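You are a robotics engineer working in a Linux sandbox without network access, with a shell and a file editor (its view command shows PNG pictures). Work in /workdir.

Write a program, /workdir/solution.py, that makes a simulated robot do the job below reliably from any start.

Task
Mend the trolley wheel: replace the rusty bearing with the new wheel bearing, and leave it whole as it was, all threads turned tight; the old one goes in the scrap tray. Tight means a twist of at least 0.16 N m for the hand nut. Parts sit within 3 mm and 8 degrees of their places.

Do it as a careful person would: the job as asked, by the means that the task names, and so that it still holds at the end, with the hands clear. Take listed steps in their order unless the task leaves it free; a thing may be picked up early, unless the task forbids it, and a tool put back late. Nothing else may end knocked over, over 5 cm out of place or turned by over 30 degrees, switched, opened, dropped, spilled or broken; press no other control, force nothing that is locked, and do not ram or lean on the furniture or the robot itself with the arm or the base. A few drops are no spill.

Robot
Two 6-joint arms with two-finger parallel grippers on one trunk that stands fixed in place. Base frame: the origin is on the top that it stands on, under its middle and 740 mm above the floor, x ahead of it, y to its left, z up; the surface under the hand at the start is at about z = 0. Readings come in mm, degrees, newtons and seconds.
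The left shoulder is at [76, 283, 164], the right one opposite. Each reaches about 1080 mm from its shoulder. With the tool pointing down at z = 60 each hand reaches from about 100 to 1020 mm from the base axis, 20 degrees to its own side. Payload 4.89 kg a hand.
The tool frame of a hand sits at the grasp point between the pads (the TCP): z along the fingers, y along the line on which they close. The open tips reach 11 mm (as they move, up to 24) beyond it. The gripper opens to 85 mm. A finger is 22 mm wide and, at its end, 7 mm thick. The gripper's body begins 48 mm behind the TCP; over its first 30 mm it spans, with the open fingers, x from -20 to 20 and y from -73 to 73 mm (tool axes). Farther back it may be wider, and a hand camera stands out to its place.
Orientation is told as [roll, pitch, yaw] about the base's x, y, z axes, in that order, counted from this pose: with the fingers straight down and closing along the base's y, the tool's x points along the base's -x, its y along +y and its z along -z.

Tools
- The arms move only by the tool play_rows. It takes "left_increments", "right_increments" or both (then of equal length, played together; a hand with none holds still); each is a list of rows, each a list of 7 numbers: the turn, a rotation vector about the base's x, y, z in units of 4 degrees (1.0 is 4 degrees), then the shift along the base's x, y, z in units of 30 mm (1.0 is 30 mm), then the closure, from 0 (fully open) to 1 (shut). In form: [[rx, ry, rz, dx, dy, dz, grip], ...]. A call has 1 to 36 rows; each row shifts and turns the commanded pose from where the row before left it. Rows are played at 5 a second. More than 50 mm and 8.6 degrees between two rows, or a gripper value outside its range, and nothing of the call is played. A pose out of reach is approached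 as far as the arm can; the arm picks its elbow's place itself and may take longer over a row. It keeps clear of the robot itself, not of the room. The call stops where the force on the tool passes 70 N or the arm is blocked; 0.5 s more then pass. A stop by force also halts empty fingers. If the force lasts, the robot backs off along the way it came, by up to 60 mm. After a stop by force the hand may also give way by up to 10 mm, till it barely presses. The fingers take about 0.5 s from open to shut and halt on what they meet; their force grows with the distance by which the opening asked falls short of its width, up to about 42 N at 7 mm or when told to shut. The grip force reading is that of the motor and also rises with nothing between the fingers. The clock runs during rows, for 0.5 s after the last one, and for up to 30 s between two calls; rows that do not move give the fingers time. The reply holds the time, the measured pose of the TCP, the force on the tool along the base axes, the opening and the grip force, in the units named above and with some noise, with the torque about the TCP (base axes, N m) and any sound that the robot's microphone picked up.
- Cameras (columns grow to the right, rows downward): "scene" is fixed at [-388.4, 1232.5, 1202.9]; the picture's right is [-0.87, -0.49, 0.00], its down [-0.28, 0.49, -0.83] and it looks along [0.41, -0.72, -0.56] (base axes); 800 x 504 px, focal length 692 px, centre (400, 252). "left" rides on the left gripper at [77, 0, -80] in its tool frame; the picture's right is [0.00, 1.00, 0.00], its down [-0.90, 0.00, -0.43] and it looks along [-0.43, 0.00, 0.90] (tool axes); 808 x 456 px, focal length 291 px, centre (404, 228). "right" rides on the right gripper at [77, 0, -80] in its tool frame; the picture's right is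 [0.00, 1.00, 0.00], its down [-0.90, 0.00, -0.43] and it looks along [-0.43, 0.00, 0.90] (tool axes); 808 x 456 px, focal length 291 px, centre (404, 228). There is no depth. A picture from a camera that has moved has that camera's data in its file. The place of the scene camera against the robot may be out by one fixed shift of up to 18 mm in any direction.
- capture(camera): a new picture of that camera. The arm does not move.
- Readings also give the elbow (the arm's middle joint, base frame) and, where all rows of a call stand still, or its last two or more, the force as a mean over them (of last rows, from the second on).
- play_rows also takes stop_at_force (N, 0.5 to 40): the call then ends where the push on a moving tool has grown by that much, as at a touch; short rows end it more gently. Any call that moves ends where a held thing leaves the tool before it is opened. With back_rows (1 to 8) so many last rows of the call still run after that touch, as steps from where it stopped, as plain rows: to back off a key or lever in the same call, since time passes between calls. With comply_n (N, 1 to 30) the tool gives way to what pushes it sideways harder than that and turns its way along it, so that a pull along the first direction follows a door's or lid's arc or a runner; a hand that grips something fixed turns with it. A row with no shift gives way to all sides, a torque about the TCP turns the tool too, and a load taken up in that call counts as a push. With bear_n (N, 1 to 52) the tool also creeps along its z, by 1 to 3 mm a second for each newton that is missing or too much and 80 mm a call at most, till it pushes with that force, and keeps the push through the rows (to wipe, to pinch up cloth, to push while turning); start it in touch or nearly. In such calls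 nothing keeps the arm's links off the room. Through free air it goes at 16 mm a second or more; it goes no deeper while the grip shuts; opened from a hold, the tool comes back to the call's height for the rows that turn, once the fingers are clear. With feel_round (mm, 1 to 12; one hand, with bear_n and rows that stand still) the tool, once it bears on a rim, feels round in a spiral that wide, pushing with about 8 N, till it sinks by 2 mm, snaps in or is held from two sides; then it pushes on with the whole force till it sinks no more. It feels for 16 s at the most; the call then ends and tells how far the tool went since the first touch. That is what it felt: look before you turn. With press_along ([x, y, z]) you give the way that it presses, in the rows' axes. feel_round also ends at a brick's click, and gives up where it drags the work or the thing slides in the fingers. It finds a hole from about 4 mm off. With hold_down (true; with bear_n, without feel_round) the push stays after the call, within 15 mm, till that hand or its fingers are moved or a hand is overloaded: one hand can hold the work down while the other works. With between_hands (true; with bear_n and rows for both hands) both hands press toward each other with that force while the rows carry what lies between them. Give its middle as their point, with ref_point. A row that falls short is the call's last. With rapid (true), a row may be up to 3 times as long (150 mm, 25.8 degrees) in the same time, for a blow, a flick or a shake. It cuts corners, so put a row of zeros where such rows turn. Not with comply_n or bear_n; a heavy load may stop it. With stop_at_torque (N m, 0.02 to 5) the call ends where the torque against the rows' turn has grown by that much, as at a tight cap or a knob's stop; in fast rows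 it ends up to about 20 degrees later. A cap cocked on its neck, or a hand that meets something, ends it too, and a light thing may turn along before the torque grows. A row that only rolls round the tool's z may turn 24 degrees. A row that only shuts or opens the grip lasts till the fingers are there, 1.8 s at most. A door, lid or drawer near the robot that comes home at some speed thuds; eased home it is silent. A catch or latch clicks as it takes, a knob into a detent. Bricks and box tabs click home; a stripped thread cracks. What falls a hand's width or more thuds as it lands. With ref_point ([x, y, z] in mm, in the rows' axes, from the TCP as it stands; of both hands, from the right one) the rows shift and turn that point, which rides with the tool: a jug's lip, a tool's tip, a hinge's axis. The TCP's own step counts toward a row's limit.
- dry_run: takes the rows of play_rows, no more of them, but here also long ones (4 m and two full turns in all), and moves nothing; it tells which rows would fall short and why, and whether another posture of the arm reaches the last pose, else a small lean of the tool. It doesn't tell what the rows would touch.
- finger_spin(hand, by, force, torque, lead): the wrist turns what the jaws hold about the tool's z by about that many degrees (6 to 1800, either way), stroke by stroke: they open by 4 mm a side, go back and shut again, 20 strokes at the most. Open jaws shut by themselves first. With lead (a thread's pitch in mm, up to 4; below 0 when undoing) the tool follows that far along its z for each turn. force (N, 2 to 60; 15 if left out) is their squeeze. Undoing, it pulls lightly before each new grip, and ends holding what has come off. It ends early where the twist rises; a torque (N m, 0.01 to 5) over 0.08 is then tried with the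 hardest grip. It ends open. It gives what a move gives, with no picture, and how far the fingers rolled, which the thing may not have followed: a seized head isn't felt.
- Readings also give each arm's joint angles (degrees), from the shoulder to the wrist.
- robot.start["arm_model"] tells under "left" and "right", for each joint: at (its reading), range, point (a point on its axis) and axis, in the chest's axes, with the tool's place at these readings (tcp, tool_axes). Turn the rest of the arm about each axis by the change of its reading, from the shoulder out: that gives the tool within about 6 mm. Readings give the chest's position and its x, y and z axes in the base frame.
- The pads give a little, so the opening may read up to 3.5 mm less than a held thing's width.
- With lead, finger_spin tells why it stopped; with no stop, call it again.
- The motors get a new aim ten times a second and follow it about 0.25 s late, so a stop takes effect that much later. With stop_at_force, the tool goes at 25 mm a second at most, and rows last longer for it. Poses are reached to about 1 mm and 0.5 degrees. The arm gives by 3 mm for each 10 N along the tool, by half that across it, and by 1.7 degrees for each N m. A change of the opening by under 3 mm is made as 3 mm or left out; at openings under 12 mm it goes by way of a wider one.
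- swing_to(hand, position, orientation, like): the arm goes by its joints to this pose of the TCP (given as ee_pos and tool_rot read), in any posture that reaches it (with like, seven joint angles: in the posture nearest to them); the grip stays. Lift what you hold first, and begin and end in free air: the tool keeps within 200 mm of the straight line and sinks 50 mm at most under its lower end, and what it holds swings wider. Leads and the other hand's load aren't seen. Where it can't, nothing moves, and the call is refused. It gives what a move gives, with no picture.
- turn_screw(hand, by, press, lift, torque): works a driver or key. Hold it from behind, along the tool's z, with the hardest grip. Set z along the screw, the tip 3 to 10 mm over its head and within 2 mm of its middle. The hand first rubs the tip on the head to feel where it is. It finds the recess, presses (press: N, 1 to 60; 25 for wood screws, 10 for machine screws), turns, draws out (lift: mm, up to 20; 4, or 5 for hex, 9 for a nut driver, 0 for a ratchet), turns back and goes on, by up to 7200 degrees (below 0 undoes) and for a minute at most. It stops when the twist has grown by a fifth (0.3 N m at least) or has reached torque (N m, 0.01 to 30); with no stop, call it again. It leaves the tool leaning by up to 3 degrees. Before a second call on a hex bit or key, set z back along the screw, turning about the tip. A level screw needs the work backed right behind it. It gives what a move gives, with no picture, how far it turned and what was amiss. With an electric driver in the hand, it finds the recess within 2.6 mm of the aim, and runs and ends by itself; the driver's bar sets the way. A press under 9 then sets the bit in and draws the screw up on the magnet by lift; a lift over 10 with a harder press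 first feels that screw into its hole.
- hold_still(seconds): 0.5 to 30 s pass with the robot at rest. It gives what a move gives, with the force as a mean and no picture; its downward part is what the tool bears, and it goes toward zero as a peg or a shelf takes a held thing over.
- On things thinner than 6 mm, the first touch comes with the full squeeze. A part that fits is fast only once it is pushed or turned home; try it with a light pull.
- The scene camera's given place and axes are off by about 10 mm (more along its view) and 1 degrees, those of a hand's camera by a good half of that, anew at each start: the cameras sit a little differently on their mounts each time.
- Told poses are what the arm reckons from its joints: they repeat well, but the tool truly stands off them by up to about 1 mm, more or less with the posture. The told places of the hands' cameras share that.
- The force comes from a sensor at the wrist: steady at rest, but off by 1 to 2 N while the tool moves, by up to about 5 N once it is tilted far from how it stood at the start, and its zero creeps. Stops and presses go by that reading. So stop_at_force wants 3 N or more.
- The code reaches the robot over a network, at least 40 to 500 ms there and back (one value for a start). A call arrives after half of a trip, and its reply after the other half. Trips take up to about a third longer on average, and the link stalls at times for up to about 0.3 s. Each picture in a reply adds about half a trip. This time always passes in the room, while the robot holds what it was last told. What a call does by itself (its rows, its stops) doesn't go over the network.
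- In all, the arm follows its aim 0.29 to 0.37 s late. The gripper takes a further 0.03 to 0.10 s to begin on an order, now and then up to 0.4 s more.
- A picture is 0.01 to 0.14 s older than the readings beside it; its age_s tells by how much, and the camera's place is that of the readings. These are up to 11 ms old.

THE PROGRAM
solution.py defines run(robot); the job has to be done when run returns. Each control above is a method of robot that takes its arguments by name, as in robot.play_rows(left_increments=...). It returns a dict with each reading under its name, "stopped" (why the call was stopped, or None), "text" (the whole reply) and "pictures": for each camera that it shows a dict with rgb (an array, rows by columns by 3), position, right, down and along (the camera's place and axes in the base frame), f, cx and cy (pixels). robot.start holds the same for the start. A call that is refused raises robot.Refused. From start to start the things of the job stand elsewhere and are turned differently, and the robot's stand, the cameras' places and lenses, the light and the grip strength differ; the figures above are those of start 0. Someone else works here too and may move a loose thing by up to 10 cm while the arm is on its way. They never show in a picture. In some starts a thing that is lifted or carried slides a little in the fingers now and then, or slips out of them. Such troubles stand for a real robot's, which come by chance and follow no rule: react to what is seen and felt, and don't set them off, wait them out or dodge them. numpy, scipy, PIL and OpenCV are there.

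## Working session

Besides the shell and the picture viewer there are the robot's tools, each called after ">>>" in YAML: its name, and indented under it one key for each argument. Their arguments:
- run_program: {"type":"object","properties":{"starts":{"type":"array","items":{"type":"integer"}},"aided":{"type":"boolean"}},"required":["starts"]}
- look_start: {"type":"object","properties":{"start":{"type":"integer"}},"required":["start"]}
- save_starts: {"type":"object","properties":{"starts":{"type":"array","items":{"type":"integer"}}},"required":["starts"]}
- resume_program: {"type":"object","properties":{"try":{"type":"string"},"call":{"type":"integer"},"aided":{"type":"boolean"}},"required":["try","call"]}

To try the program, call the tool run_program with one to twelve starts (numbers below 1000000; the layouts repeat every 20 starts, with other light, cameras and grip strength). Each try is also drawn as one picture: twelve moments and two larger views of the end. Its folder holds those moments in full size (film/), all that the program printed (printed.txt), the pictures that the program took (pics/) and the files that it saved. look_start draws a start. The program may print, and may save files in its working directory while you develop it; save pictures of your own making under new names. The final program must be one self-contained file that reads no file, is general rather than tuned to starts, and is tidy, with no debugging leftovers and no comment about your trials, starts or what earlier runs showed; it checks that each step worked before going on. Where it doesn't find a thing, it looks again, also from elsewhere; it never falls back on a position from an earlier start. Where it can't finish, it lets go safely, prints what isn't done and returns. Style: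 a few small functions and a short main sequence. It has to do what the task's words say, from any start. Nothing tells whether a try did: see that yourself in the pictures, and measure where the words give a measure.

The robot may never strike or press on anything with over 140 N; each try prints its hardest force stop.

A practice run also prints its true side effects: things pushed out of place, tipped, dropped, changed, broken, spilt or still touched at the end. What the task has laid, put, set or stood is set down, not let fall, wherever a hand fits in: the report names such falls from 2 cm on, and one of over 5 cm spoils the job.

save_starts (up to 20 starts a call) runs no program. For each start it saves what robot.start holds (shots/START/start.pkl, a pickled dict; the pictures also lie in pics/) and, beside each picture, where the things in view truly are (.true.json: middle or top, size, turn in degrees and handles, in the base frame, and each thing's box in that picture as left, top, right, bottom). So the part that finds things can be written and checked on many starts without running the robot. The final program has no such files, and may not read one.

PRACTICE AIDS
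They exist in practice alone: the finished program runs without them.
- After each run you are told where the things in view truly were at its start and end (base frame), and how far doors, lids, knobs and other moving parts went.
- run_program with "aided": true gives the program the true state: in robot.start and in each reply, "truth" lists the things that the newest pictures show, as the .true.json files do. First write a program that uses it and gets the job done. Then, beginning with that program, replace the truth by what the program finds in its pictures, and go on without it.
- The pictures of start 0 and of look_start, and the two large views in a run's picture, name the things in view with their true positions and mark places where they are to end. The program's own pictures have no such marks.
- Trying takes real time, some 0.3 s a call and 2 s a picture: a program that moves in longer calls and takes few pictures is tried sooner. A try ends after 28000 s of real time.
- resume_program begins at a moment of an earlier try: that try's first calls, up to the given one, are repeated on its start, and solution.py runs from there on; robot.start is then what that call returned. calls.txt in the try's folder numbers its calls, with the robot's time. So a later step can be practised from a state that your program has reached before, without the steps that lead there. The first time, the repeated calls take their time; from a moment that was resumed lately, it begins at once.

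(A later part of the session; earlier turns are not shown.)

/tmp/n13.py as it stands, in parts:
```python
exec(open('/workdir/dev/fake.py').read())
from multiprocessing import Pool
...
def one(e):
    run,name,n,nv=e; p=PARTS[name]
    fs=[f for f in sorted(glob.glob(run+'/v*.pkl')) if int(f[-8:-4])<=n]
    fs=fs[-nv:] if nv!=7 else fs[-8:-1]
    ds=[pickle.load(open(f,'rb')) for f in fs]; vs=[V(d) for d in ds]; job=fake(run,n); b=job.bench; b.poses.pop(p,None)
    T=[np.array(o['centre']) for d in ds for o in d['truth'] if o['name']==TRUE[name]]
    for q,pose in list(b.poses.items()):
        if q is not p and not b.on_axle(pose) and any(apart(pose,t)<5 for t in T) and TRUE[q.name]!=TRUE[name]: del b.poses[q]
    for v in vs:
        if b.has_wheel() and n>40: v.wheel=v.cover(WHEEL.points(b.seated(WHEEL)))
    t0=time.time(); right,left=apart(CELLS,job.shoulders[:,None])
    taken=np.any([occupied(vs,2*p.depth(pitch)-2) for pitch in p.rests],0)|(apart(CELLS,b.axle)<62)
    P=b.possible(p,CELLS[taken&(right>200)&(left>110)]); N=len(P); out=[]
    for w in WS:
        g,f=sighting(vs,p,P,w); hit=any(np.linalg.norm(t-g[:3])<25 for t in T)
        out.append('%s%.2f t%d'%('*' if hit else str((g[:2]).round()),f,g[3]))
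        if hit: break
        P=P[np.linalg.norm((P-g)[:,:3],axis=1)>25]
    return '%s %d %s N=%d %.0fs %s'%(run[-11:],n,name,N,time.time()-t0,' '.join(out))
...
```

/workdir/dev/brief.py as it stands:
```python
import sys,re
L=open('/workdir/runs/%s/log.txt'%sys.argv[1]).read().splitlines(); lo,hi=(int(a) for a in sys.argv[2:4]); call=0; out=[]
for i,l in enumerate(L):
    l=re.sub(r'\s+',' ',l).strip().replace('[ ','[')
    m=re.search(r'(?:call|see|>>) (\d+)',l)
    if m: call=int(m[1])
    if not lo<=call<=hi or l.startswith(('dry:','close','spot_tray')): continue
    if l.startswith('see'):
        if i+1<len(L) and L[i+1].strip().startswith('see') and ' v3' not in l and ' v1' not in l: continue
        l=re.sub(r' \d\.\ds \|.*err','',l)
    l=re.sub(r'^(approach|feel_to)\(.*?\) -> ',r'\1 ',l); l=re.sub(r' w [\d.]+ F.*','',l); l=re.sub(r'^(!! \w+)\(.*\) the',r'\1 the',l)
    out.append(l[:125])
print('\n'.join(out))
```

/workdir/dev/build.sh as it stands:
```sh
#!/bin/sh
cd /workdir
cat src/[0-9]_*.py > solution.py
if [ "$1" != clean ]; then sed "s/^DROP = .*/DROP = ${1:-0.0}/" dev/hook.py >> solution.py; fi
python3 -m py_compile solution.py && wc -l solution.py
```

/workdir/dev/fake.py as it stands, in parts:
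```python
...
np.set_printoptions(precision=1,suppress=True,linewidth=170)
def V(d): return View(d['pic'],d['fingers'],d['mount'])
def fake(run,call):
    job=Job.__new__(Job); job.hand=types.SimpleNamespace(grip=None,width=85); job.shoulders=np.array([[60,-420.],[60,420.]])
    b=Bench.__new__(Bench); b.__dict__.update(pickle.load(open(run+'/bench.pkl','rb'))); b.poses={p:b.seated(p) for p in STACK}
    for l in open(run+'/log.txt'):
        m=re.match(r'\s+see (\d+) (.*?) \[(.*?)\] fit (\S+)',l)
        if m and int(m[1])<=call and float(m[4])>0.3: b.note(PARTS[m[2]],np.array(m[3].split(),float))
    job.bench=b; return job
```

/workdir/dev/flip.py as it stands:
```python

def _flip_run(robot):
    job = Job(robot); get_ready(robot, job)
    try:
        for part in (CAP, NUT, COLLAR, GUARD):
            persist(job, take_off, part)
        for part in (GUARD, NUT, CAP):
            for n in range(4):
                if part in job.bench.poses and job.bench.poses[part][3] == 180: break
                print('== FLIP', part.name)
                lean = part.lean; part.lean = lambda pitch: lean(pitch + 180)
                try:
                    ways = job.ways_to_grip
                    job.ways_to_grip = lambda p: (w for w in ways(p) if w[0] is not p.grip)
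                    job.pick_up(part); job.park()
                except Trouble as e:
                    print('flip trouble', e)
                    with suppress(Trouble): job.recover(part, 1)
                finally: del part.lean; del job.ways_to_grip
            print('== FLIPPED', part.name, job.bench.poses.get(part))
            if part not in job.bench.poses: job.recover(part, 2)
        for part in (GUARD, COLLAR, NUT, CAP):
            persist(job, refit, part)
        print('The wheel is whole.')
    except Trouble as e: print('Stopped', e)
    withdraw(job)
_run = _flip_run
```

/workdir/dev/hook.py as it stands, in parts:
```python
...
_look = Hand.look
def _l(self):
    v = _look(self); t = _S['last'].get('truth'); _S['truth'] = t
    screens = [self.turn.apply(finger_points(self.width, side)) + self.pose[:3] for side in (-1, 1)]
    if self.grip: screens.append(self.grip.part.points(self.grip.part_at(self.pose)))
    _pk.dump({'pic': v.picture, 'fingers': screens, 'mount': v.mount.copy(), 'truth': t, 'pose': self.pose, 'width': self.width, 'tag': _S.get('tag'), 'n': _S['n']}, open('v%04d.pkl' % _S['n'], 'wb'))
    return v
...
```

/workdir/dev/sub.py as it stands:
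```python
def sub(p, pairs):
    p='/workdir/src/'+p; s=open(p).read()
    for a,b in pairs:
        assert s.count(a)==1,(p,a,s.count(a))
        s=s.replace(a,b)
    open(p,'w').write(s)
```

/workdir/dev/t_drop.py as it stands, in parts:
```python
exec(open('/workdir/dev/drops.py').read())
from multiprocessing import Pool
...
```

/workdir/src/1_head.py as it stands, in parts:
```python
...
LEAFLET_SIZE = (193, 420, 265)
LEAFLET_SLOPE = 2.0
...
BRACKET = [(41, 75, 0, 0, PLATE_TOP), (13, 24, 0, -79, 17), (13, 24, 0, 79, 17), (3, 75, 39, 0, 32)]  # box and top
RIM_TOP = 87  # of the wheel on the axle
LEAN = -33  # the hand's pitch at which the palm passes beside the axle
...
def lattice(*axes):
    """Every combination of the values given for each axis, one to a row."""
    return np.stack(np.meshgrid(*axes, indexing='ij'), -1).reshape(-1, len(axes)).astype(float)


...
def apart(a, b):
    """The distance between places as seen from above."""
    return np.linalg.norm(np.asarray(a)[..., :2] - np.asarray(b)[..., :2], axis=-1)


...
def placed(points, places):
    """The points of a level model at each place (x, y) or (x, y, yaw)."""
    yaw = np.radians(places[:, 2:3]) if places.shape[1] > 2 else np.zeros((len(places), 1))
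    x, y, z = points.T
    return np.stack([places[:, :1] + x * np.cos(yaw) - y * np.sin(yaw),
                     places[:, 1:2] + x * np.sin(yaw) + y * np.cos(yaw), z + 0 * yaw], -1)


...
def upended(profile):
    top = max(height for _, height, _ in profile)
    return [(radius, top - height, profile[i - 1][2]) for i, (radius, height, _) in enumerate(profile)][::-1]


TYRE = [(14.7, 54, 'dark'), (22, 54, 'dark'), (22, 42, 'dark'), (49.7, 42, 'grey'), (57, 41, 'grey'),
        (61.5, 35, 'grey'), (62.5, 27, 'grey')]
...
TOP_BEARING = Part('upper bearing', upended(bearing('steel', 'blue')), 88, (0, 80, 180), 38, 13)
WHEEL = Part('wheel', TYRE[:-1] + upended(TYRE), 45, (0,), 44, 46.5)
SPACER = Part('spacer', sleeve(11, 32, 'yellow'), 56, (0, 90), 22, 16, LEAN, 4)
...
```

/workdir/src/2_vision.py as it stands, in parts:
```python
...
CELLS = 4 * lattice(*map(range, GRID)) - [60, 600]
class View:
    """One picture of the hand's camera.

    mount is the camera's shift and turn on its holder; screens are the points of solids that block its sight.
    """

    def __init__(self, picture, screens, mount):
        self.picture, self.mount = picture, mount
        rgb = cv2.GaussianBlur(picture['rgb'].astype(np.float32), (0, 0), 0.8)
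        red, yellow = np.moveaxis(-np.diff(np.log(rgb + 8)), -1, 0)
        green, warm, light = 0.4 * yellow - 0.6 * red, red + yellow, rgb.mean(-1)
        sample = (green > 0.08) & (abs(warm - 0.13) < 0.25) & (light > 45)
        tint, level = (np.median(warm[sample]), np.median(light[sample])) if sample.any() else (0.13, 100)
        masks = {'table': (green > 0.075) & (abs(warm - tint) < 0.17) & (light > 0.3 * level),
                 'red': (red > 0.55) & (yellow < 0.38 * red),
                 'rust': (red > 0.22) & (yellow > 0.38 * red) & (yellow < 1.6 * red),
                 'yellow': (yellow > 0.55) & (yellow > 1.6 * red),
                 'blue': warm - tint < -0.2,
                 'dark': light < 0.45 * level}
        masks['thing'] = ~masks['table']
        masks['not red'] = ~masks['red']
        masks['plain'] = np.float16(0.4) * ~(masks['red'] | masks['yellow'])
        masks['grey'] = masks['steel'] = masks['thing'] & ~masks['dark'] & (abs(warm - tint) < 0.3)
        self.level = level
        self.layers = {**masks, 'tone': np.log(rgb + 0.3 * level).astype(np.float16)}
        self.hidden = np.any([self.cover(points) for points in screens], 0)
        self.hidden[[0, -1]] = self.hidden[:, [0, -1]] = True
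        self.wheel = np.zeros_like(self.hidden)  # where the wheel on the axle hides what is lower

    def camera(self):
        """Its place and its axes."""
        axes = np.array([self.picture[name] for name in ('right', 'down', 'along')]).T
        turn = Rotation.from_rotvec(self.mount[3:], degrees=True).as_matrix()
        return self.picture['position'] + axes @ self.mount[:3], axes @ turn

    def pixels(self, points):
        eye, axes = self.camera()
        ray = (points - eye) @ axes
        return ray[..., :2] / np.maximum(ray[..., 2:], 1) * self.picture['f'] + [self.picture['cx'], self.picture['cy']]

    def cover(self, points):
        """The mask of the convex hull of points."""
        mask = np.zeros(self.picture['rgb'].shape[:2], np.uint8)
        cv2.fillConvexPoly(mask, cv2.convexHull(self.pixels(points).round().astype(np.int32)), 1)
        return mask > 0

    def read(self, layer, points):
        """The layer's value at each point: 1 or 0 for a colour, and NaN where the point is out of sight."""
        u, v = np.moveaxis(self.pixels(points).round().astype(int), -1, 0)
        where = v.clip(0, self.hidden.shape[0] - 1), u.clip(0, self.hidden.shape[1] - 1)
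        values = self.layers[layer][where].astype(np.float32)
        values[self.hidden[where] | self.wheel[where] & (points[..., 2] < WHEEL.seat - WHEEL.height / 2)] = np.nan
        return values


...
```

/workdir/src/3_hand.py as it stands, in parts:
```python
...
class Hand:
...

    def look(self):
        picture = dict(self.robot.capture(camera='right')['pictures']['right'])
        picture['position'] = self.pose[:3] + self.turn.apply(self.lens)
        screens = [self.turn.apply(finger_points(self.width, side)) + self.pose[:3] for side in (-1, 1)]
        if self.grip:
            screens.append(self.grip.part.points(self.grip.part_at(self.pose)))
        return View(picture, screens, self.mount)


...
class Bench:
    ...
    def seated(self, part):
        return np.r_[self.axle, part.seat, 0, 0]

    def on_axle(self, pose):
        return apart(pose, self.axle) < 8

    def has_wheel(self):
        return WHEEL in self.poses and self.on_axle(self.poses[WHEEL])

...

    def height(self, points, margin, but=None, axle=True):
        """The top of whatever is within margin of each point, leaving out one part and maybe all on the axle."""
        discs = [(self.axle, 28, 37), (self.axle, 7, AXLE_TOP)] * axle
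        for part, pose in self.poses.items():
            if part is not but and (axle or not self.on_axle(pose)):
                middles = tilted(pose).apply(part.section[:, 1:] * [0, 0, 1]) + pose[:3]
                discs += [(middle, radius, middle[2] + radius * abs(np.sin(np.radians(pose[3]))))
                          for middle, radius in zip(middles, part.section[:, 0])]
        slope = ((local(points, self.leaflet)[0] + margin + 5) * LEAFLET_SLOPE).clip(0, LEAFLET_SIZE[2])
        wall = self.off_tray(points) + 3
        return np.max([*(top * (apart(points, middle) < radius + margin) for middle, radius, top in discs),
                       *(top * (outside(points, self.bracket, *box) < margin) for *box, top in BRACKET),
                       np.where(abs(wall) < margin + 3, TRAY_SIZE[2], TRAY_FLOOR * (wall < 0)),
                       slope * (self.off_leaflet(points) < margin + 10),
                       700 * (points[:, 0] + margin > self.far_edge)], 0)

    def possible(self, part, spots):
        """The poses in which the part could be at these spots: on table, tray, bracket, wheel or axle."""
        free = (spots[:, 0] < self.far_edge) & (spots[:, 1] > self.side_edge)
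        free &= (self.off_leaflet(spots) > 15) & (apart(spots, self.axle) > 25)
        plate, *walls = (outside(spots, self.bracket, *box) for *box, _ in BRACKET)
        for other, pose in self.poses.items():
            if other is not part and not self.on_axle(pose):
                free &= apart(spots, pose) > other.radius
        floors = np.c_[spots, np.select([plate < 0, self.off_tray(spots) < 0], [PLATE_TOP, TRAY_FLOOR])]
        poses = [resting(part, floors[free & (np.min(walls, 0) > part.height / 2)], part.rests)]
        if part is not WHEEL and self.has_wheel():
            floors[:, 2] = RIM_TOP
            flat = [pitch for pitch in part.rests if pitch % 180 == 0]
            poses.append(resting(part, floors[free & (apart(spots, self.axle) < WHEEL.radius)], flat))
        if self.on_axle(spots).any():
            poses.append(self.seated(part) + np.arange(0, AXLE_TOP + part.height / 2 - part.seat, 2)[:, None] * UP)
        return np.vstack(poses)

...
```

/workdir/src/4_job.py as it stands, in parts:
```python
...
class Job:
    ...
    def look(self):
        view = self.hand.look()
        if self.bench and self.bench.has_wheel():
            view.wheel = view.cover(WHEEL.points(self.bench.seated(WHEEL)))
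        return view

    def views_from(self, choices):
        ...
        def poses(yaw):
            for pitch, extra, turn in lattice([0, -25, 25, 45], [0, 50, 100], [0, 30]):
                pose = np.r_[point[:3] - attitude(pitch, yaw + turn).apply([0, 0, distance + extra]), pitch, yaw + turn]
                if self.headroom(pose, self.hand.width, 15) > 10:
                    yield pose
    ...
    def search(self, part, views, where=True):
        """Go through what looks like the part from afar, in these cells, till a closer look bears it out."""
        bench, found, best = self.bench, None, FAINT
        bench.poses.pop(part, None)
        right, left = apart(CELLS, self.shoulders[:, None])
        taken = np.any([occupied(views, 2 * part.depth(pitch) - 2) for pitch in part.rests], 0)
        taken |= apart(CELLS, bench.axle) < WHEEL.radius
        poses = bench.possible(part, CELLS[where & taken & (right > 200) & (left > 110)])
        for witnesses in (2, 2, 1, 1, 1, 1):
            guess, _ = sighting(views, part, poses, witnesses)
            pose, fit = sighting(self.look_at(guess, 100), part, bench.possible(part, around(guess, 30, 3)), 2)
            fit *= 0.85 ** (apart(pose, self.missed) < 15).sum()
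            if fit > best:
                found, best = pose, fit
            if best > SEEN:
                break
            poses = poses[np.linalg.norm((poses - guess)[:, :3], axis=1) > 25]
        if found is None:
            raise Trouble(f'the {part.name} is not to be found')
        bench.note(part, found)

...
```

```bash
cd /workdir; python3 - <<'E'
exec(open('dev/sub.py').read())
sub('2_vision.py',[("""    mount is the camera's shift and turn on its holder; screens are the points of solids that block its sight.
""","""    mount is the camera's shift and turn on its holder. screens are the points of solids that block its sight,
    canopies those of solids that hide only what is lower than the wheel.
"""),
("def __init__(self, picture, screens, mount):","def __init__(self, picture, mount, screens, canopies):"),
("""        self.hidden = np.any([self.cover(points) for points in screens], 0)
""","""        self.hidden, self.roofed = self.cover(*screens), self.cover(*canopies)
"""),
("""        self.wheel = np.zeros_like(self.hidden)  # where the wheel on the axle hides what is lower
""",""),
("""    def cover(self, points):
        \"\"\"The mask of the convex hull of points.\"\"\"
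        mask = np.zeros(self.picture['rgb'].shape[:2], np.uint8)
        cv2.fillConvexPoly(mask, cv2.convexHull(self.pixels(points).round().astype(np.int32)), 1)
        return mask > 0
""","""    def cover(self, *solids):
        \"\"\"The mask of the convex hull of each solid's points, as far as they are in front of the camera.\"\"\"
        mask, (eye, axes) = np.zeros(self.picture['rgb'].shape[:2], np.uint8), self.camera()
        for points in solids:
            corners = self.pixels(points[(points - eye) @ axes[:, 2] > 1]).round().astype(np.int32)
            if len(corners):
                cv2.fillConvexPoly(mask, cv2.convexHull(corners), 1)
        return mask > 0
"""),
("self.wheel[where] & (points[..., 2] < WHEEL.seat - WHEEL.height / 2)]","self.roofed[where] & (points[..., 2] < WHEEL_FOOT)]")])
sub('1_head.py',[("RIM_TOP = 87  # of the wheel on the axle","WHEEL_FOOT, RIM_TOP = 45, 87  # of the wheel on the axle"),("upended(TYRE), 45, (0,)","upended(TYRE), WHEEL_FOOT, (0,)")])
sub('3_hand.py',[("    def look(self):","    def look(self, canopies):"),("View(picture, screens, self.mount)","View(picture, self.mount, screens, canopies)"),
("""    def height(self, points, margin, but=None, axle=True):""","""    def canopies(self):
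        \"\"\"Points of the leaflet's upper part, and of the wheel while it is on the axle.\"\"\"
        front = lattice(np.linspace(WHEEL_FOOT, LEAFLET_SIZE[2], 8), np.linspace(-0.5, 0.5, 8))
        front = front @ [[1 / LEAFLET_SLOPE, 0, 1], [0, LEAFLET_SIZE[1], 0]]
        return [*placed(front, self.leaflet[None])] + [WHEEL.points(self.seated(WHEEL))] * self.has_wheel()

    def height(self, points, margin, but=None, axle=True):"""),
("return WHEEL in self.poses and self.on_axle(self.poses[WHEEL])","return WHEEL in self.poses and bool(self.on_axle(self.poses[WHEEL]))")])
sub('4_job.py',[("""        view = self.hand.look()
        if self.bench and self.bench.has_wheel():
            view.wheel = view.cover(WHEEL.points(self.bench.seated(WHEEL)))
        return view
""","""        return self.hand.look(self.bench.canopies() if self.bench else [])
"""),
("(right > 200) & (left > 110)])","(right > 200) & (left > 110) & (apart(CELLS, [0, 0]) > 65)])")])
import re
for f in ('dev/fake.py','dev/drops.py'):
    s=open(f).read().replace("View(d['pic'],d['fingers'],d['mount'])","View(d['pic'],d['mount'],d['fingers'],d.get('canopies',[]))"); open(f,'w').write(s)
s=open('dev/hook.py').read().replace("def _l(self):\n    v = _look(self);","def _l(self, canopies):\n    v = _look(self, canopies);").replace("'fingers': screens,","'fingers': screens, 'canopies': canopies,"); open('dev/hook.py','w').write(s)
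s=open('/tmp/n13.py').read().replace("if b.has_wheel() and n>40: v.wheel=v.cover(WHEEL.points(b.seated(WHEEL)))","if n>40: v.roofed=v.cover(*b.canopies())").replace("(left>110)]","(left>110)&(apart(CELLS,[0,0])>65)]"); open('/tmp/n13.py','w').write(s)
E
python3 /tmp/n13.py '029_start1' 4;  python3 /tmp/n13.py '024_start*' 5
```

```text
/029_start1 32 new bearing N=143182 14s *0.70 t0
/029_start1 329 hand nut N=93405 16s [358. 116.]0.43 t180 [350.  86.]0.38 t0 *0.42 t90
/029_start1 425 hand nut N=94345 16s [359. 116.]0.43 t180 [349.  86.]0.42 t0 [ 693. -518.]0.41 t0 *0.41 t90
/029_start1 1053 hand nut N=90003 10s [356. 118.]0.46 t180 *0.37 t90
024_start21 31 new bearing N=148986 12s *0.75 t0
024_start21 162 thread guard N=12343 2s *0.72 t0
024_start21 209 thread guard N=12331 2s *0.71 t0
024_start21 283 wheel N=11562 6s *0.67 t0
024_start21 402 spacer N=52544 2s *0.69 t90
024_start22 31 new bearing N=78118 8s *0.73 t0
024_start22 136 hand nut N=68721 5s *0.77 t180
024_start22 177 hand nut N=67069 4s *0.79 t180
024_start22 219 hand nut N=72137 5s *0.76 t180
024_start22 514 hand nut N=67265 4s *0.75 t180
024_start24 31 new bearing N=92476 9s *0.75 t0
024_start24 78 hub cap N=57700 3s *1.00 t180
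024_start24 129 hub cap N=55054 3s *0.95 t180
024_start24 340 rusty bearing N=76234 4s *0.64 t0
024_start24 453 wheel N=5810 5s *0.60 t0
024_start25 32 new bearing N=96814 10s *0.76 t0
024_start25 201 wheel N=7417 6s *0.64 t0
024_start25 310 new bearing N=80378 5s *0.65 t0
024_start25 373 spacer N=36248 2s *0.80 t0
024_start25 484 axle collar N=33758 2s *0.68 t0
024_start26 31 new bearing N=110238 9s *0.63 t0
024_start26 331 axle collar N=33493 2s *0.69 t0
024_start27 31 new bearing N=120602 10s *0.62 t0
024_start27 88 hub cap N=89090 4s *0.80 t0
024_start27 220 thread guard N=12993 3s *0.73 t0
024_start27 281 thread guard N=12777 3s *0.75 t0
024_start27 340 thread guard N=13367 2s *0.76 t0
024_start28 31 new bearing N=113950 11s *0.66 t0
024_start28 243 new bearing N=104360 8s *0.56 t0
024_start28 290 new bearing N=98298 7s *0.55 t0
024_start28 419 axle collar N=41438 3s *0.64 t0
024_start28 481 hand nut N=101499 6s *0.71 t0
024_start29 31 new bearing N=116244 11s *0.76 t0
024_start29 190 wheel N=9656 6s *0.68 t0
024_start29 289 wheel N=9143 7s *0.69 t0
024_start29 440 wheel N=8391 6s *0.70 t0
024_start29 588 wheel N=10012 6s *0.68 t0
024_start30 31 new bearing N=249296 20s *0.65 t0
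024_start30 182 upper bearing N=171963 38s [ 411. -520.]0.37 t80 [ 371. -518.]0.36 t80 [ 447. -518.]0.43 t80 *0.39 t80
024_start30 904 upper bearing N=167515 20s [ 324. -523.]0.43 t80 *0.42 t80
024_start30 1525 upper bearing N=184685 56s [ 282. -520.]0.40 t80 [ 245. -520.]0.37 t80 [ 553. -520.]0.54 t80 [ 491. -518.]0.48 t80 [711. 292.]0.42 t80 [746. -54.]0.40 t80
024_start30 2174 upper bearing N=189695 22s [ 394. -519.]0.39 t80 *0.33 t80
024_start33 31 new bearing N=105390 11s *0.66 t0
024_start33 143 hand nut N=77093 4s *0.69 t0
024_start33 477 axle collar N=34407 2s *0.67 t0
024_start33 590 wheel N=7803 5s *0.67 t0
024_start33 778 axle collar N=33078 7s [ 247. -239.]0.48 t0 [ 274. -238.]0.42 t0 [ 605. -138.]0.50 t90 *0.57 t0
```

```bash
cd /workdir; python3 - <<'E'
exec(open('dev/sub.py').read())
sub('3_hand.py',[("(spots[:, 1] > self.side_edge)","(spots[:, 1] > self.side_edge + 20)")])
E
grep -h "FLIPPED" runs/029_start*/log.txt; dev/build.sh 0.0 && cat dev/flip.py >> solution.py
```

```text
== FLIPPED thread guard [ 391.5 -267.     5.5  180.     2.5]
== FLIPPED hand nut [ 3.1 38.6 19.7 90.  97.6]
== FLIPPED hub cap [ 371.5 -160.2   10.2  180.    -5.4]
== FLIPPED thread guard [ 439.9 -472.6    5.5  180.    12.4]
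== FLIPPED hand nut [232.4 -76.7  25.7  90.   57.2]
== FLIPPED hub cap [284.1 150.1  10.2 180.    9.4]
== FLIPPED thread guard [ 423.2 -388.9    5.5  180.   -10.3]
== FLIPPED hand nut [252.7  75.6  19.7  90.  236.6]
== FLIPPED hub cap [263.4 176.9  10.2 180.   -2.9]
== FLIPPED thread guard [ 447.4 -417.4    5.5  180.     9.9]
== FLIPPED hand nut [287.7 122.4  25.7  90.  234.5]
== FLIPPED hub cap [241.2 -72.   10.2 180.    1.4]
1161 solution.py
```

>>> run_program:
  starts: [1,2,12]
  aided: true

```text
start 1: the program ran to its end; ended at 1593 s after 940 calls; force stops 0; side effects: none; picture: runs/030_start1/film.png
truly, at the start (base frame, mm): wheel bearing middle [391.0, -49.0, 10.0], turned 136.0 degrees; wheel bearing middle [354.0, 82.0, 98.0], turned -90.0 degrees; thread guard middle [354.0, 82.0, 32.0], turned -90.0 degrees; thread guard middle [354.0, 82.0, 113.0], turned -90.0 degrees; spoked wheel middle [354.0, 82.0, 72.0], turned -90.0 degrees; axle collar middle [354.0, 82.0, 123.0], turned -90.0 degrees; hand nut middle [354.0, 82.0, 135.0], turned -90.0 degrees; hub cap middle [354.0, 82.0, 156.0], turned -90.0 degrees; scrap tray top [260.0, -102.0, 4.0], turned 37.0 degrees; leaflet middle [567.0, 0.0, 133.0], turned -83.0 degrees; light switch rocker middle [736.0, 600.0, 453.0], turned to 7.0 degrees (shut -7.0, open 7.0); scrap tray middle [260.0, -102.0, 15.0], turned 37.0 degrees
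truly, at the end (base frame, mm): wheel bearing middle [391.0, -49.0, 10.0], turned 136.0 degrees; wheel bearing middle [354.0, 82.0, 98.0], turned -91.0 degrees; thread guard middle [354.0, 82.0, 32.0], turned -90.0 degrees; thread guard middle [354.0, 82.0, 113.0], turned -88.0 degrees; spoked wheel middle [354.0, 82.0, 72.0], turned -90.0 degrees; axle collar middle [354.0, 82.0, 123.0], turned -88.0 degrees; hand nut middle [354.0, 82.0, 135.0], turned -125.0 degrees; hub cap middle [354.0, 82.0, 156.0], turned -83.0 degrees; scrap tray top [260.0, -102.0, 4.0], turned 37.0 degrees; leaflet middle [567.0, 0.0, 133.0], turned -83.0 degrees; scrap tray middle [260.0, -102.0, 15.0], turned 37.0 degrees
truly, parts that move: light switch rocker turns from -7 (shut) to 7 (open) degrees: 7 at the start, 7 to 7 on the way, 7 at the end
The wheel is whole.
end t 1592.8 calls 940 test drops 0 cpu 67

start 2: the program ran to its end; ended at 1470 s after 907 calls; force stops 0; side effects: none; picture: runs/030_start2/film.png
truly, at the start (base frame, mm): wheel bearing middle [243.0, -84.0, 10.0], turned 74.0 degrees; thread guard middle [204.0, 32.0, 113.0], turned -90.0 degrees; spoked wheel middle [204.0, 32.0, 72.0], turned -90.0 degrees; hand nut middle [204.0, 32.0, 135.0], turned -90.0 degrees; hub cap middle [204.0, 32.0, 156.0], turned -90.0 degrees; leaflet middle [459.0, 124.0, 133.0], turned -93.0 degrees
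truly, at the end (base frame, mm): wheel bearing middle [243.0, -84.0, 10.0], turned 74.0 degrees; thread guard middle [204.0, 32.0, 113.0], turned -106.0 degrees; spoked wheel middle [204.0, 32.0, 72.0], turned -90.0 degrees; hand nut middle [204.0, 32.0, 135.0], turned -159.0 degrees; hub cap middle [204.0, 32.0, 156.0], turned -118.0 degrees; scrap tray top [162.0, -270.0, 4.0], turned 132.0 degrees; leaflet middle [459.0, 124.0, 133.0], turned -93.0 degrees; scrap tray middle [162.0, -270.0, 15.0], turned 132.0 degrees
The wheel is whole.
end t 1470.5 calls 907 test drops 0 cpu 67

start 12: the program ran to its end; ended at 1676 s after 1010 calls; force stops 0; side effects: none; picture: runs/030_start12/film.png
truly, at the start (base frame, mm): thread guard middle [254.0, -18.0, 32.0], turned -90.0 degrees; thread guard middle [254.0, -18.0, 113.0], turned -90.0 degrees; spoked wheel middle [254.0, -18.0, 72.0], turned -90.0 degrees; axle collar middle [254.0, -18.0, 123.0], turned -90.0 degrees; hand nut middle [254.0, -18.0, 135.0], turned -90.0 degrees; hub cap middle [254.0, -18.0, 156.0], turned -90.0 degrees; scrap tray top [284.0, -273.0, 4.0], turned -93.0 degrees; leaflet middle [472.0, 43.0, 133.0], turned -98.0 degrees
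truly, at the end (base frame, mm): wheel bearing middle [138.0, -2.0, 10.0], turned 123.0 degrees; thread guard middle [254.0, -18.0, 32.0], turned -90.0 degrees; thread guard middle [254.0, -18.0, 113.0], turned -91.0 degrees; spoked wheel middle [254.0, -18.0, 72.0], turned -90.0 degrees; axle collar middle [254.0, -18.0, 123.0], turned -91.0 degrees; hand nut middle [254.0, -18.0, 135.0], turned -172.0 degrees; hub cap middle [254.0, -18.0, 156.0], turned -77.0 degrees; scrap tray top [284.0, -273.0, 4.0], turned -93.0 degrees; leaflet middle [472.0, 43.0, 133.0], turned -98.0 degrees; scrap tray middle [284.0, -273.0, 15.0], turned -93.0 degrees
The wheel is whole.
end t 1676.0 calls 1010 test drops 0 cpu 71
```

```bash
cd /workdir; grep -h "FLIPPED\|!!" runs/030_start*/log.txt | cut -c1-150; for s in 1 2 12; do python3 dev/brief.py 030_start$s 0 2000 | awk '/FLIPPED hub/{f=1} f' | grep -v "^feel_to F\|v4" | grep -c pick_up; done;  python3 dev/brief.py 030_start12 0 2000 | awk '/FLIPPED hub/{f=1} f' | grep -v "^feel_to F\|v4" | head -90
```

```text
== FLIPPED thread guard [ 452.6 -354.1    5.5  180.     1.3]
== FLIPPED hand nut [ 378.6 -239.2    7.5  180.     4.6]
== FLIPPED hub cap [ 375.2 -156.3   10.2  180.     3.9]
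== FLIPPED thread guard [ 441.3 -490.1    5.5  180.    15.2]
== FLIPPED hand nut [155.9 112.5   7.5 180.   -8.6]
== FLIPPED hub cap [280.4 150.7  10.2 180.    7.3]
== FLIPPED thread guard [ 438.  -385.4    5.5  180.   -12.5]
== FLIPPED hand nut [ 139.3 -107.3    7.5  180.    -2.8]
== FLIPPED hub cap [263.  177.8  10.2 180.   27.8]
9
9
9
== FLIPPED hub cap [280.4 150.7 10.2 180. 7.3]
== pick_up(thread guard) t 815.4 call 498
approach ('grip-220', False, array([441.1, -496.5, 88.5, -40.1, 90.5]))
see 503 thread guard [441.5 -490.8 5.5 180. -24.9] fit 0.63 v1 [-0.5 -0.8 -0.5] tilt 180
see 505 thread guard [442.1 -493. 5.5 180. -38.4] fit 0.55 v1 [0.1 -3. -0.5] tilt 180
== set_down(_,0) t 832.9 call 507
feel_to True [441.4 -487.3 31. 65.1 -74.9]
see 519 thread guard [443.4 -483.9 5.5 180. 6.1] fit 0.26 v1 [1.4 4.1 -0.5] tilt 0
== search(thread guard,_,_) t 869.0 call 529
see 540 thread guard [441.5 -487.6 5.5 0. 3.3] fit 0.72 v3 [-0.5 0.4 -0.5] tilt 0
== pick_up(thread guard) t 886.8 call 540
approach ('grip0', True, array([441.2, -486.8, 86.5, -0.2, -0.2]))
see 544 thread guard [441. -487.4 5.5 0. 25. ] fit 0.71 v1 [-1. 0.6 -0.5] tilt 0
see 546 thread guard [441.6 -487.8 5.5 0. 27.5] fit 0.64 v1 [-0.4 0.2 -0.5] tilt 0
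== put_on() t 900.0 call 548
feel_to True [254.3 -18.3 176.5 0.1 -0.2]
>> 553 the right tool went since the first touch: [-1.3, 0.3, 0.0]
>> 553 stopped in row 5 (right hand): it sank and bears again, or is held from two sides; the commanded pose is now the measu
feel_to True [252.4 -17.8 128.9 -0.5 -0.3]
see 557 thread guard [253. -17.9 112.5 0. 5.8] fit 0.59 v1 [-1. 0.1 -0.5] tilt 0
== pick_up(axle collar) t 920.6 call 557
approach ('grip0', True, array([140.6, -107.9, 91. , 0. , 0.1]))
see 562 axle collar [140.8 -107.8 4.5 0. 0.2] fit 0.63 v1 [-0.2 0.2 -0.5] tilt 0
see 564 axle collar [140.3 -108.1 4.5 0. 15.6] fit 0.61 v1 [-0.7 -0.1 -0.5] tilt 0
== put_on() t 932.5 call 566
feel_to True [253.7 -17.8 144.1 0. 0.1]
see 573 axle collar [254.3 -17.3 122.5 0. 3.2] fit 0.56 v1 [0.3 0.7 -0.5] tilt 0
== pick_up(hand nut) t 943.1 call 573
approach ('grip-213', False, array([150.9, 107. , 91.4, -33. , 45.2]))
see 578 hand nut [155.6 112.2 7.5 180. -3.6] fit 0.54 v1 [-0.4 -0.8 -0.5] tilt 180
see 580 hand nut [154.4 110.9 7.5 180. 4.9] fit 0.52 v1 [-1.6 -2.1 -0.5] tilt 180
== set_down(_,0) t 955.4 call 582
feel_to True [173.6 125.4 27.3 56.9 44.7]
see 590 hand nut [163.4 108.4 19.7 90. 236.9] fit 0.48 v1 [4.4 -3.6 0.7] tilt 90
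== search(hand nut,_,_) t 981.4 call 600
see 609 hand nut [158.4 112.4 19.7 90. 225. ] fit 0.38 v3 [-0.6 0.4 0.7] tilt 90
== pick_up(hand nut) t 996.1 call 609
approach ('grip57', False, array([152.9, 107.4, 96. , -33.1, 45. ]))
see 613 hand nut [158.7 112.8 19.7 90. 226.3] fit 0.24 v1 [-0.3 0.8 0.7] tilt 90
== search(hand nut,_,_) t 1014.0 call 623
see 633 hand nut [158.6 111.9 19.7 90. 225.2] fit 0.35 v3 [-0.4 -0.1 0.7] tilt 90
see 642 hand nut [133.7 -16.6 19.7 90. 275.8] fit 0.17 v3 [-4.3 -14.6 9.7] tilt 0
see 654 hand nut [197.1 -20.9 94.5 180. -2.8] fit 0.17 v3 [-56.9 -2.9 -18.5] tilt 0
see 669 hand nut [237.9 51.5 25.7 90. 329. ] fit 0.18 v3 [-16.1 69.5 -6.3] tilt 180
see 684 hand nut [223.4 39.7 25.7 90. 306.3] fit 0.18 v3 [-30.6 57.7 -6.3] tilt 180
see 694 hand nut [231.4 42.8 25.7 90. 299.6] fit 0.20 v3 [-22.6 60.8 -6.3] tilt 180
approach ('grip57', False, array([152.9, 105.9, 96.2, -33.1, 45.5]))
see 698 hand nut [157.9 112.2 19.7 90. 227.3] fit 0.24 v1 [-1.1 0.2 0.7] tilt 90
== search(hand nut,_,_) t 1146.6 call 708
see 717 hand nut [158.3 112.3 19.7 90. 225. ] fit 0.35 v3 [-0.7 0.3 0.7] tilt 90
see 726 hand nut [136. -17.7 19.7 90. 284.4] fit 0.17 v3 [-2. -15.7 9.7] tilt 0
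see 738 hand nut [193.7 -18. 94.5 180. -4.9] fit 0.18 v3 [-60.3 -0. -18.5] tilt 0
see 750 hand nut [195.2 -7.8 94.5 180. -11.9] fit 0.19 v3 [-58.8 10.2 -18.5] tilt 0
see 764 hand nut [145.4 -13.2 19.7 90. 108.8] fit 0.20 v3 [7.4 -11.2 9.7] tilt 0
see 779 hand nut [240.1 56. 25.7 90. 334.7] fit 0.25 v3 [-13.9 74. -6.3] tilt 180
approach ('grip57', False, array([153.4, 106.2, 96.5, -33.1, 45.5]))
== set_down(_,0) t 1272.8 call 786
feel_to True [167.6 120.2 21.6 57.1 45.1]
see 794 hand nut [159.3 111.1 7.5 0. 0.4] fit 0.79 v1 [0.3 -0.9 -0.5] tilt 0
== search(hand nut,_,_) t 1300.8 call 805
see 814 hand nut [159.1 111.4 7.5 0. -0.5] fit 0.66 v3 [0.1 -0.6 -0.5] tilt 0
== pick_up(hand nut) t 1315.6 call 814
approach ('grip0', True, array([159.9, 111.2, 90.6, 0.1, 0.2]))
see 819 hand nut [159.3 111.4 7.5 0. -5.7] fit 0.58 v1 [0.3 -0.6 -0.5] tilt 0
see 821 hand nut [159.4 111.4 7.5 0. -1.4] fit 0.60 v1 [0.4 -0.6 -0.5] tilt 0
== put_on() t 1329.9 call 823
feel_to True [253.7 -18.1 163.5 0. -0.2]
>> 863 stopped in row 4 (right hand): the torque grew by the amount asked; the commanded pose is now the measured one
tighten() -> z 153.4 T 0.24
see 871 hand nut [255.1 -18.1 135.5 0. 21.3] fit 0.45 v1 [1.1 -0.1 0.5] tilt 0
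== pick_up(hub cap) t 1465.5 call 871
approach ('grip-213', False, array([272.3, 150.3, 93.4, -33.1, -0.4]))
see 875 hub cap [280.3 150.7 10.2 180. -18.3] fit 0.80 v1 [0.3 -0.3 0.2] tilt 180
see 877 hub cap [277.7 150.6 10.2 180. -8.9] fit 0.63 v1 [-2.3 -0.4 0.2] tilt 180
== set_down(_,0) t 1479.5 call 879
feel_to True [280.3 161.9 22.2 56.8 90.1]
see 887 hub cap [278.3 144.4 13.8 90. 272.5] fit 0.67 v1 [0.3 -0.6 -0.2] tilt 90
== search(hub cap,_,_) t 1510.4 call 899
see 908 hub cap [278. 145.3 13.8 90. 270.5] fit 0.58 v3 [-0. 0.3 -0.2] tilt 90
== pick_up(hub cap) t 1525.5 call 908
approach ('grip90', False, array([278. , 145.3, 94.2, 0.1, 90.9]))
see 912 hub cap [277.1 150.9 10.2 0. 27.1] fit 0.58 v1 [-0.9 5.9 -3.8] tilt 90
== search(hub cap,_,_) t 1544.4 call 923
see 932 hub cap [277.7 144.8 13.8 90. 273.1] fit 0.60 v3 [-0.3 -0.2 -0.2] tilt 90
approach ('grip90', False, array([278.1, 145. , 93.8, 0.1, 93.5]))
see 936 hub cap [276.9 150. 10.2 0. -10. ] fit 0.58 v1 [-1.1 5. -3.8] tilt 90
== search(hub cap,_,_) t 1577.0 call 946
see 956 hub cap [277.7 145.5 13.8 90. 272.8] fit 0.59 v3 [-0.3 0.5 -0.2] tilt 90
approach ('grip90', False, array([277.5, 145. , 94. , -0.1, 93.1]))
== set_down(_,0) t 1603.0 call 962
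```

```bash
cd /workdir; dev/build.sh 0.07; df -h /workdir | tail -1; du -sh runs
```

```text
1161 solution.py
/dev/vda        252G   16G   66G  20% /
14G	runs
```

>>> run_program:
  starts: [43,44,45,46,49,50,54,57]
  aided: true

```text
start 43: the program ran to its end; ended at 1936 s after 1137 calls; force stops 0; side effects: none; picture: runs/031_start43/film.png
truly, at the start (base frame, mm): thread guard middle [254.0, 82.0, 113.0], turned -90.0 degrees; spoked wheel middle [254.0, 82.0, 72.0], turned -90.0 degrees; axle collar middle [254.0, 82.0, 123.0], turned -90.0 degrees; hand nut middle [254.0, 82.0, 135.0], turned -90.0 degrees; hub cap middle [254.0, 82.0, 156.0], turned -90.0 degrees; scrap tray top [279.0, -91.0, 4.0], turned -142.0 degrees; leaflet middle [520.0, 115.0, 133.0], turned -90.0 degrees; scrap tray middle [279.0, -91.0, 15.0], turned -142.0 degrees
truly, at the end (base frame, mm): wheel bearing middle [254.0, 82.0, 47.0], turned 43.0 degrees; wheel bearing middle [508.0, -319.0, 10.0], turned -90.0 degrees; thread guard middle [254.0, 82.0, 32.0], turned -90.0 degrees; thread guard middle [536.0, -208.0, 6.0], turned -90.0 degrees; spacer tube middle [254.0, 82.0, 72.0], turned -150.0 degrees; spoked wheel middle [354.0, -132.0, 34.0], turned -92.0 degrees; axle collar middle [171.0, -40.0, 5.0], turned -75.0 degrees; hand nut middle [435.0, -372.0, 8.0], turned -155.0 degrees; hub cap middle [324.0, 220.0, 10.0], turned -75.0 degrees; rusty bearing middle [278.0, -89.0, 14.0], turned -60.0 degrees; scrap tray top [278.0, -90.0, 4.0], turned -142.0 degrees; scrap tray middle [278.0, -90.0, 15.0], turned -142.0 degrees; leaflet middle [520.0, 115.0, 133.0], turned -90.0 degrees
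Stopped, as the wheel is not to be found. Not done: refit the wheel, refit the upper bearing, refit the thread guard, refit the axle collar, refit the hand nut, r
end t 1935.8 calls 1137 test drops 0 cpu 203

start 44: the program ran to its end; ended at 791 s after 465 calls; force stops 0; side effects: none; picture: runs/031_start44/film.png
truly, at the start (base frame, mm): wheel bearing middle [115.0, -27.0, 10.0], turned -17.0 degrees; thread guard middle [204.0, 82.0, 113.0], turned -90.0 degrees; spoked wheel middle [204.0, 82.0, 72.0], turned -90.0 degrees; hand nut middle [204.0, 82.0, 135.0], turned -90.0 degrees; hub cap middle [204.0, 82.0, 156.0], turned -90.0 degrees; scrap tray top [156.0, -151.0, 4.0], turned 78.0 degrees; leaflet middle [459.0, 51.0, 133.0], turned -88.0 degrees
truly, at the end (base frame, mm): thread guard middle [204.0, 82.0, 113.0], turned -90.0 degrees; spoked wheel middle [205.0, 81.0, 72.0], turned -90.0 degrees; hand nut middle [204.0, 82.0, 135.0], turned -154.0 degrees; hub cap middle [204.0, 82.0, 156.0], turned -90.0 degrees; rusty bearing middle [155.0, -151.0, 14.0], turned -31.0 degrees; scrap tray top [156.0, -151.0, 4.0], turned 78.0 degrees; leaflet middle [459.0, 51.0, 133.0], turned -88.0 degrees; scrap tray middle [156.0, -151.0, 15.0], turned 78.0 degrees
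The wheel is mended and the rusty bearing is in the scrap tray.
end t 790.6 calls 465 test drops 1 cpu 28

start 45: the program ran to its end; ended at 1103 s after 636 calls; force stops 0; side effects: none; picture: runs/031_start45/film.png
truly, at the start (base frame, mm): wheel bearing middle [186.0, -180.0, 10.0], turned 53.0 degrees; thread guard middle [304.0, 82.0, 113.0], turned -90.0 degrees; spoked wheel middle [304.0, 82.0, 72.0], turned -90.0 degrees; hand nut middle [304.0, 82.0, 135.0], turned -90.0 degrees; hub cap middle [304.0, 82.0, 156.0], turned -90.0 degrees; scrap tray top [456.0, -131.0, 4.0], turned -3.0 degrees; leaflet middle [552.0, 147.0, 133.0], turned -90.0 degrees; scrap tray middle [456.0, -131.0, 15.0], turned -3.0 degrees
truly, at the end (base frame, mm): thread guard middle [304.0, 82.0, 113.0], turned -90.0 degrees; spoked wheel middle [304.0, 83.0, 72.0], turned -90.0 degrees; hand nut middle [304.0, 82.0, 135.0], turned 98.0 degrees; hub cap middle [304.0, 82.0, 156.0], turned -105.0 degrees; rusty bearing middle [458.0, -132.0, 14.0], turned -87.0 degrees; scrap tray top [457.0, -131.0, 4.0], turned -3.0 degrees; leaflet middle [552.0, 147.0, 133.0], turned -90.0 degrees; scrap tray middle [457.0, -131.0, 15.0], turned -3.0 degrees
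The wheel is mended and the rusty bearing is in the scrap tray.
end t 1102.5 calls 636 test drops 2 cpu 43

start 46: the program ran to its end; ended at 1002 s after 545 calls; force stops 0; side effects: none; picture: runs/031_start46/film.png
truly, at the start (base frame, mm): wheel bearing middle [51.0, -163.0, 10.0], turned -113.0 degrees; thread guard middle [254.0, -18.0, 113.0], turned -90.0 degrees; spoked wheel middle [254.0, -18.0, 72.0], turned -90.0 degrees; axle collar middle [254.0, -18.0, 123.0], turned -90.0 degrees; hand nut middle [254.0, -18.0, 135.0], turned -90.0 degrees; hub cap middle [254.0, -18.0, 156.0], turned -90.0 degrees; scrap tray top [366.0, -302.0, 4.0], turned -84.0 degrees; leaflet middle [460.0, 37.0, 133.0], turned -96.0 degrees; scrap tray middle [366.0, -302.0, 15.0], turned -84.0 degrees
truly, at the end (base frame, mm): thread guard middle [254.0, -18.0, 113.0], turned -91.0 degrees; spoked wheel middle [254.0, -19.0, 72.0], turned -91.0 degrees; hand nut middle [254.0, -18.0, 135.0], turned -158.0 degrees; hub cap middle [254.0, -18.0, 156.0], turned 22.0 degrees; rusty bearing middle [366.0, -301.0, 14.0], turned -94.0 degrees; scrap tray top [366.0, -302.0, 4.0], turned -84.0 degrees; leaflet middle [460.0, 37.0, 133.0], turned -96.0 degrees; scrap tray middle [366.0, -302.0, 15.0], turned -84.0 degrees
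The wheel is mended and the rusty bearing is in the scrap tray.
end t 1001.4 calls 545 test drops 3 cpu 32

start 49: the program ran to its end; ended at 864 s after 462 calls; force stops 0; side effects: none; picture: runs/031_start49/film.png
truly, at the start (base frame, mm): wheel bearing middle [290.0, -70.0, 10.0], turned 148.0 degrees; wheel bearing middle [354.0, 82.0, 98.0], turned -90.0 degrees; thread guard middle [354.0, 82.0, 32.0], turned -90.0 degrees; thread guard middle [354.0, 82.0, 113.0], turned -90.0 degrees; spoked wheel middle [354.0, 82.0, 72.0], turned -90.0 degrees; axle collar middle [354.0, 82.0, 123.0], turned -90.0 degrees; hand nut middle [354.0, 82.0, 135.0], turned -90.0 degrees; hub cap middle [354.0, 82.0, 156.0], turned -90.0 degrees; rusty bearing middle [354.0, 82.0, 47.0], turned -90.0 degrees; scrap tray top [427.0, -229.0, 4.0], turned -84.0 degrees; leaflet middle [600.0, 82.0, 133.0], turned -89.0 degrees; light switch rocker middle [736.0, 600.0, 453.0], turned to 7.0 degrees (shut -7.0, open 7.0); scrap tray middle [427.0, -229.0, 15.0], turned -84.0 degrees
truly, at the end (base frame, mm): wheel bearing middle [354.0, 82.0, 47.0], turned 148.0 degrees; wheel bearing middle [354.0, 82.0, 98.0], turned -91.0 degrees; thread guard middle [354.0, 82.0, 32.0], turned -90.0 degrees; thread guard middle [354.0, 82.0, 113.0], turned -90.0 degrees; spoked wheel middle [354.0, 82.0, 72.0], turned -90.0 degrees; axle collar middle [354.0, 82.0, 123.0], turned -90.0 degrees; hand nut middle [354.0, 82.0, 135.0], turned -128.0 degrees; hub cap middle [354.0, 82.0, 156.0], turned -90.0 degrees; rusty bearing middle [428.0, -229.0, 14.0], turned -165.0 degrees; scrap tray top [427.0, -229.0, 4.0], turned -84.0 degrees; leaflet middle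 [600.0, 82.0, 133.0], turned -89.0 degrees; scrap tray middle [427.0, -229.0, 15.0], turned -84.0 degrees
truly, parts that move: light switch rocker turns from -7 (shut) to 7 (open) degrees: 7 at the start, 7 to 7 on the way, 7 at the end
The wheel is mended and the rusty bearing is in the scrap tray.
end t 864.3 calls 462 test drops 1 cpu 27

start 50: the program ran to its end; ended at 946 s after 529 calls; force stops 0; side effects: none; picture: runs/031_start50/film.png
truly, at the start (base frame, mm): wheel bearing middle [341.0, 115.0, 10.0], turned -78.0 degrees; thread guard middle [254.0, 82.0, 113.0], turned -90.0 degrees; spoked wheel middle [254.0, 82.0, 72.0], turned -90.0 degrees; hand nut middle [254.0, 82.0, 135.0], turned -90.0 degrees; hub cap middle [254.0, 82.0, 156.0], turned -90.0 degrees; scrap tray top [198.0, -177.0, 4.0], turned -78.0 degrees; leaflet middle [480.0, 48.0, 133.0], turned -91.0 degrees
truly, at the end (base frame, mm): thread guard middle [254.0, 82.0, 113.0], turned -92.0 degrees; spoked wheel middle [254.0, 82.0, 72.0], turned -91.0 degrees; hand nut middle [254.0, 82.0, 135.0], turned -19.0 degrees; hub cap middle [254.0, 82.0, 156.0], turned -90.0 degrees; rusty bearing middle [199.0, -177.0, 14.0], turned -178.0 degrees; scrap tray top [199.0, -177.0, 4.0], turned -78.0 degrees; leaflet middle [480.0, 48.0, 133.0], turned -91.0 degrees; scrap tray middle [199.0, -177.0, 15.0], turned -78.0 degrees
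The wheel is mended and the rusty bearing is in the scrap tray.
end t 945.6 calls 529 test drops 2 cpu 28

start 54: the program ran to its end; ended at 919 s after 526 calls; force stops 0; side effects: none; picture: runs/031_start54/film.png
truly, at the start (base frame, mm): wheel bearing middle [68.0, -113.0, 10.0], turned 27.0 degrees; thread guard middle [254.0, 82.0, 113.0], turned -90.0 degrees; spoked wheel middle [254.0, 82.0, 72.0], turned -90.0 degrees; hand nut middle [254.0, 82.0, 135.0], turned -90.0 degrees; hub cap middle [254.0, 82.0, 156.0], turned -90.0 degrees; scrap tray top [205.0, -115.0, 4.0], turned 93.0 degrees; leaflet middle [489.0, 151.0, 133.0], turned -87.0 degrees
truly, at the end (base frame, mm): thread guard middle [254.0, 82.0, 113.0], turned -90.0 degrees; spoked wheel middle [254.0, 82.0, 72.0], turned -90.0 degrees; hand nut middle [254.0, 82.0, 135.0], turned -155.0 degrees; hub cap middle [254.0, 82.0, 156.0], turned -90.0 degrees; rusty bearing middle [204.0, -116.0, 14.0], turned 96.0 degrees; scrap tray top [205.0, -115.0, 4.0], turned 93.0 degrees; leaflet middle [489.0, 151.0, 133.0], turned -87.0 degrees; scrap tray middle [205.0, -115.0, 15.0], turned 93.0 degrees
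The wheel is mended and the rusty bearing is in the scrap tray.
end t 919.4 calls 526 test drops 3 cpu 34

start 57: the program ran to its end; ended at 767 s after 384 calls; force stops 0; side effects: none; picture: runs/031_start57/film.png
truly, at the start (base frame, mm): wheel bearing middle [193.0, -183.0, 10.0], turned 153.0 degrees; thread guard middle [254.0, 82.0, 32.0], turned -90.0 degrees; thread guard middle [254.0, 82.0, 113.0], turned -90.0 degrees; spoked wheel middle [254.0, 82.0, 72.0], turned -90.0 degrees; axle collar middle [254.0, 82.0, 123.0], turned -90.0 degrees; hand nut middle [254.0, 82.0, 135.0], turned -90.0 degrees; hub cap middle [254.0, 82.0, 156.0], turned -90.0 degrees; scrap tray top [314.0, -66.0, 4.0], turned -167.0 degrees; leaflet middle [508.0, 144.0, 133.0], turned -92.0 degrees; scrap tray middle [314.0, -66.0, 15.0], turned -167.0 degrees
truly, at the end (base frame, mm): thread guard middle [253.0, 82.0, 32.0], turned -90.0 degrees; thread guard middle [254.0, 82.0, 113.0], turned -90.0 degrees; spoked wheel middle [255.0, 82.0, 72.0], turned -90.0 degrees; axle collar middle [254.0, 82.0, 123.0], turned -90.0 degrees; hand nut middle [254.0, 82.0, 135.0], turned -155.0 degrees; hub cap middle [254.0, 82.0, 156.0], turned -90.0 degrees; rusty bearing middle [313.0, -66.0, 14.0], turned -89.0 degrees; scrap tray top [314.0, -66.0, 4.0], turned -167.0 degrees; scrap tray middle [314.0, -66.0, 15.0], turned -167.0 degrees; leaflet middle [508.0, 144.0, 133.0], turned -92.0 degrees
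The wheel is mended and the rusty bearing is in the scrap tray.
end t 767.1 calls 384 test drops 0 cpu 21
```

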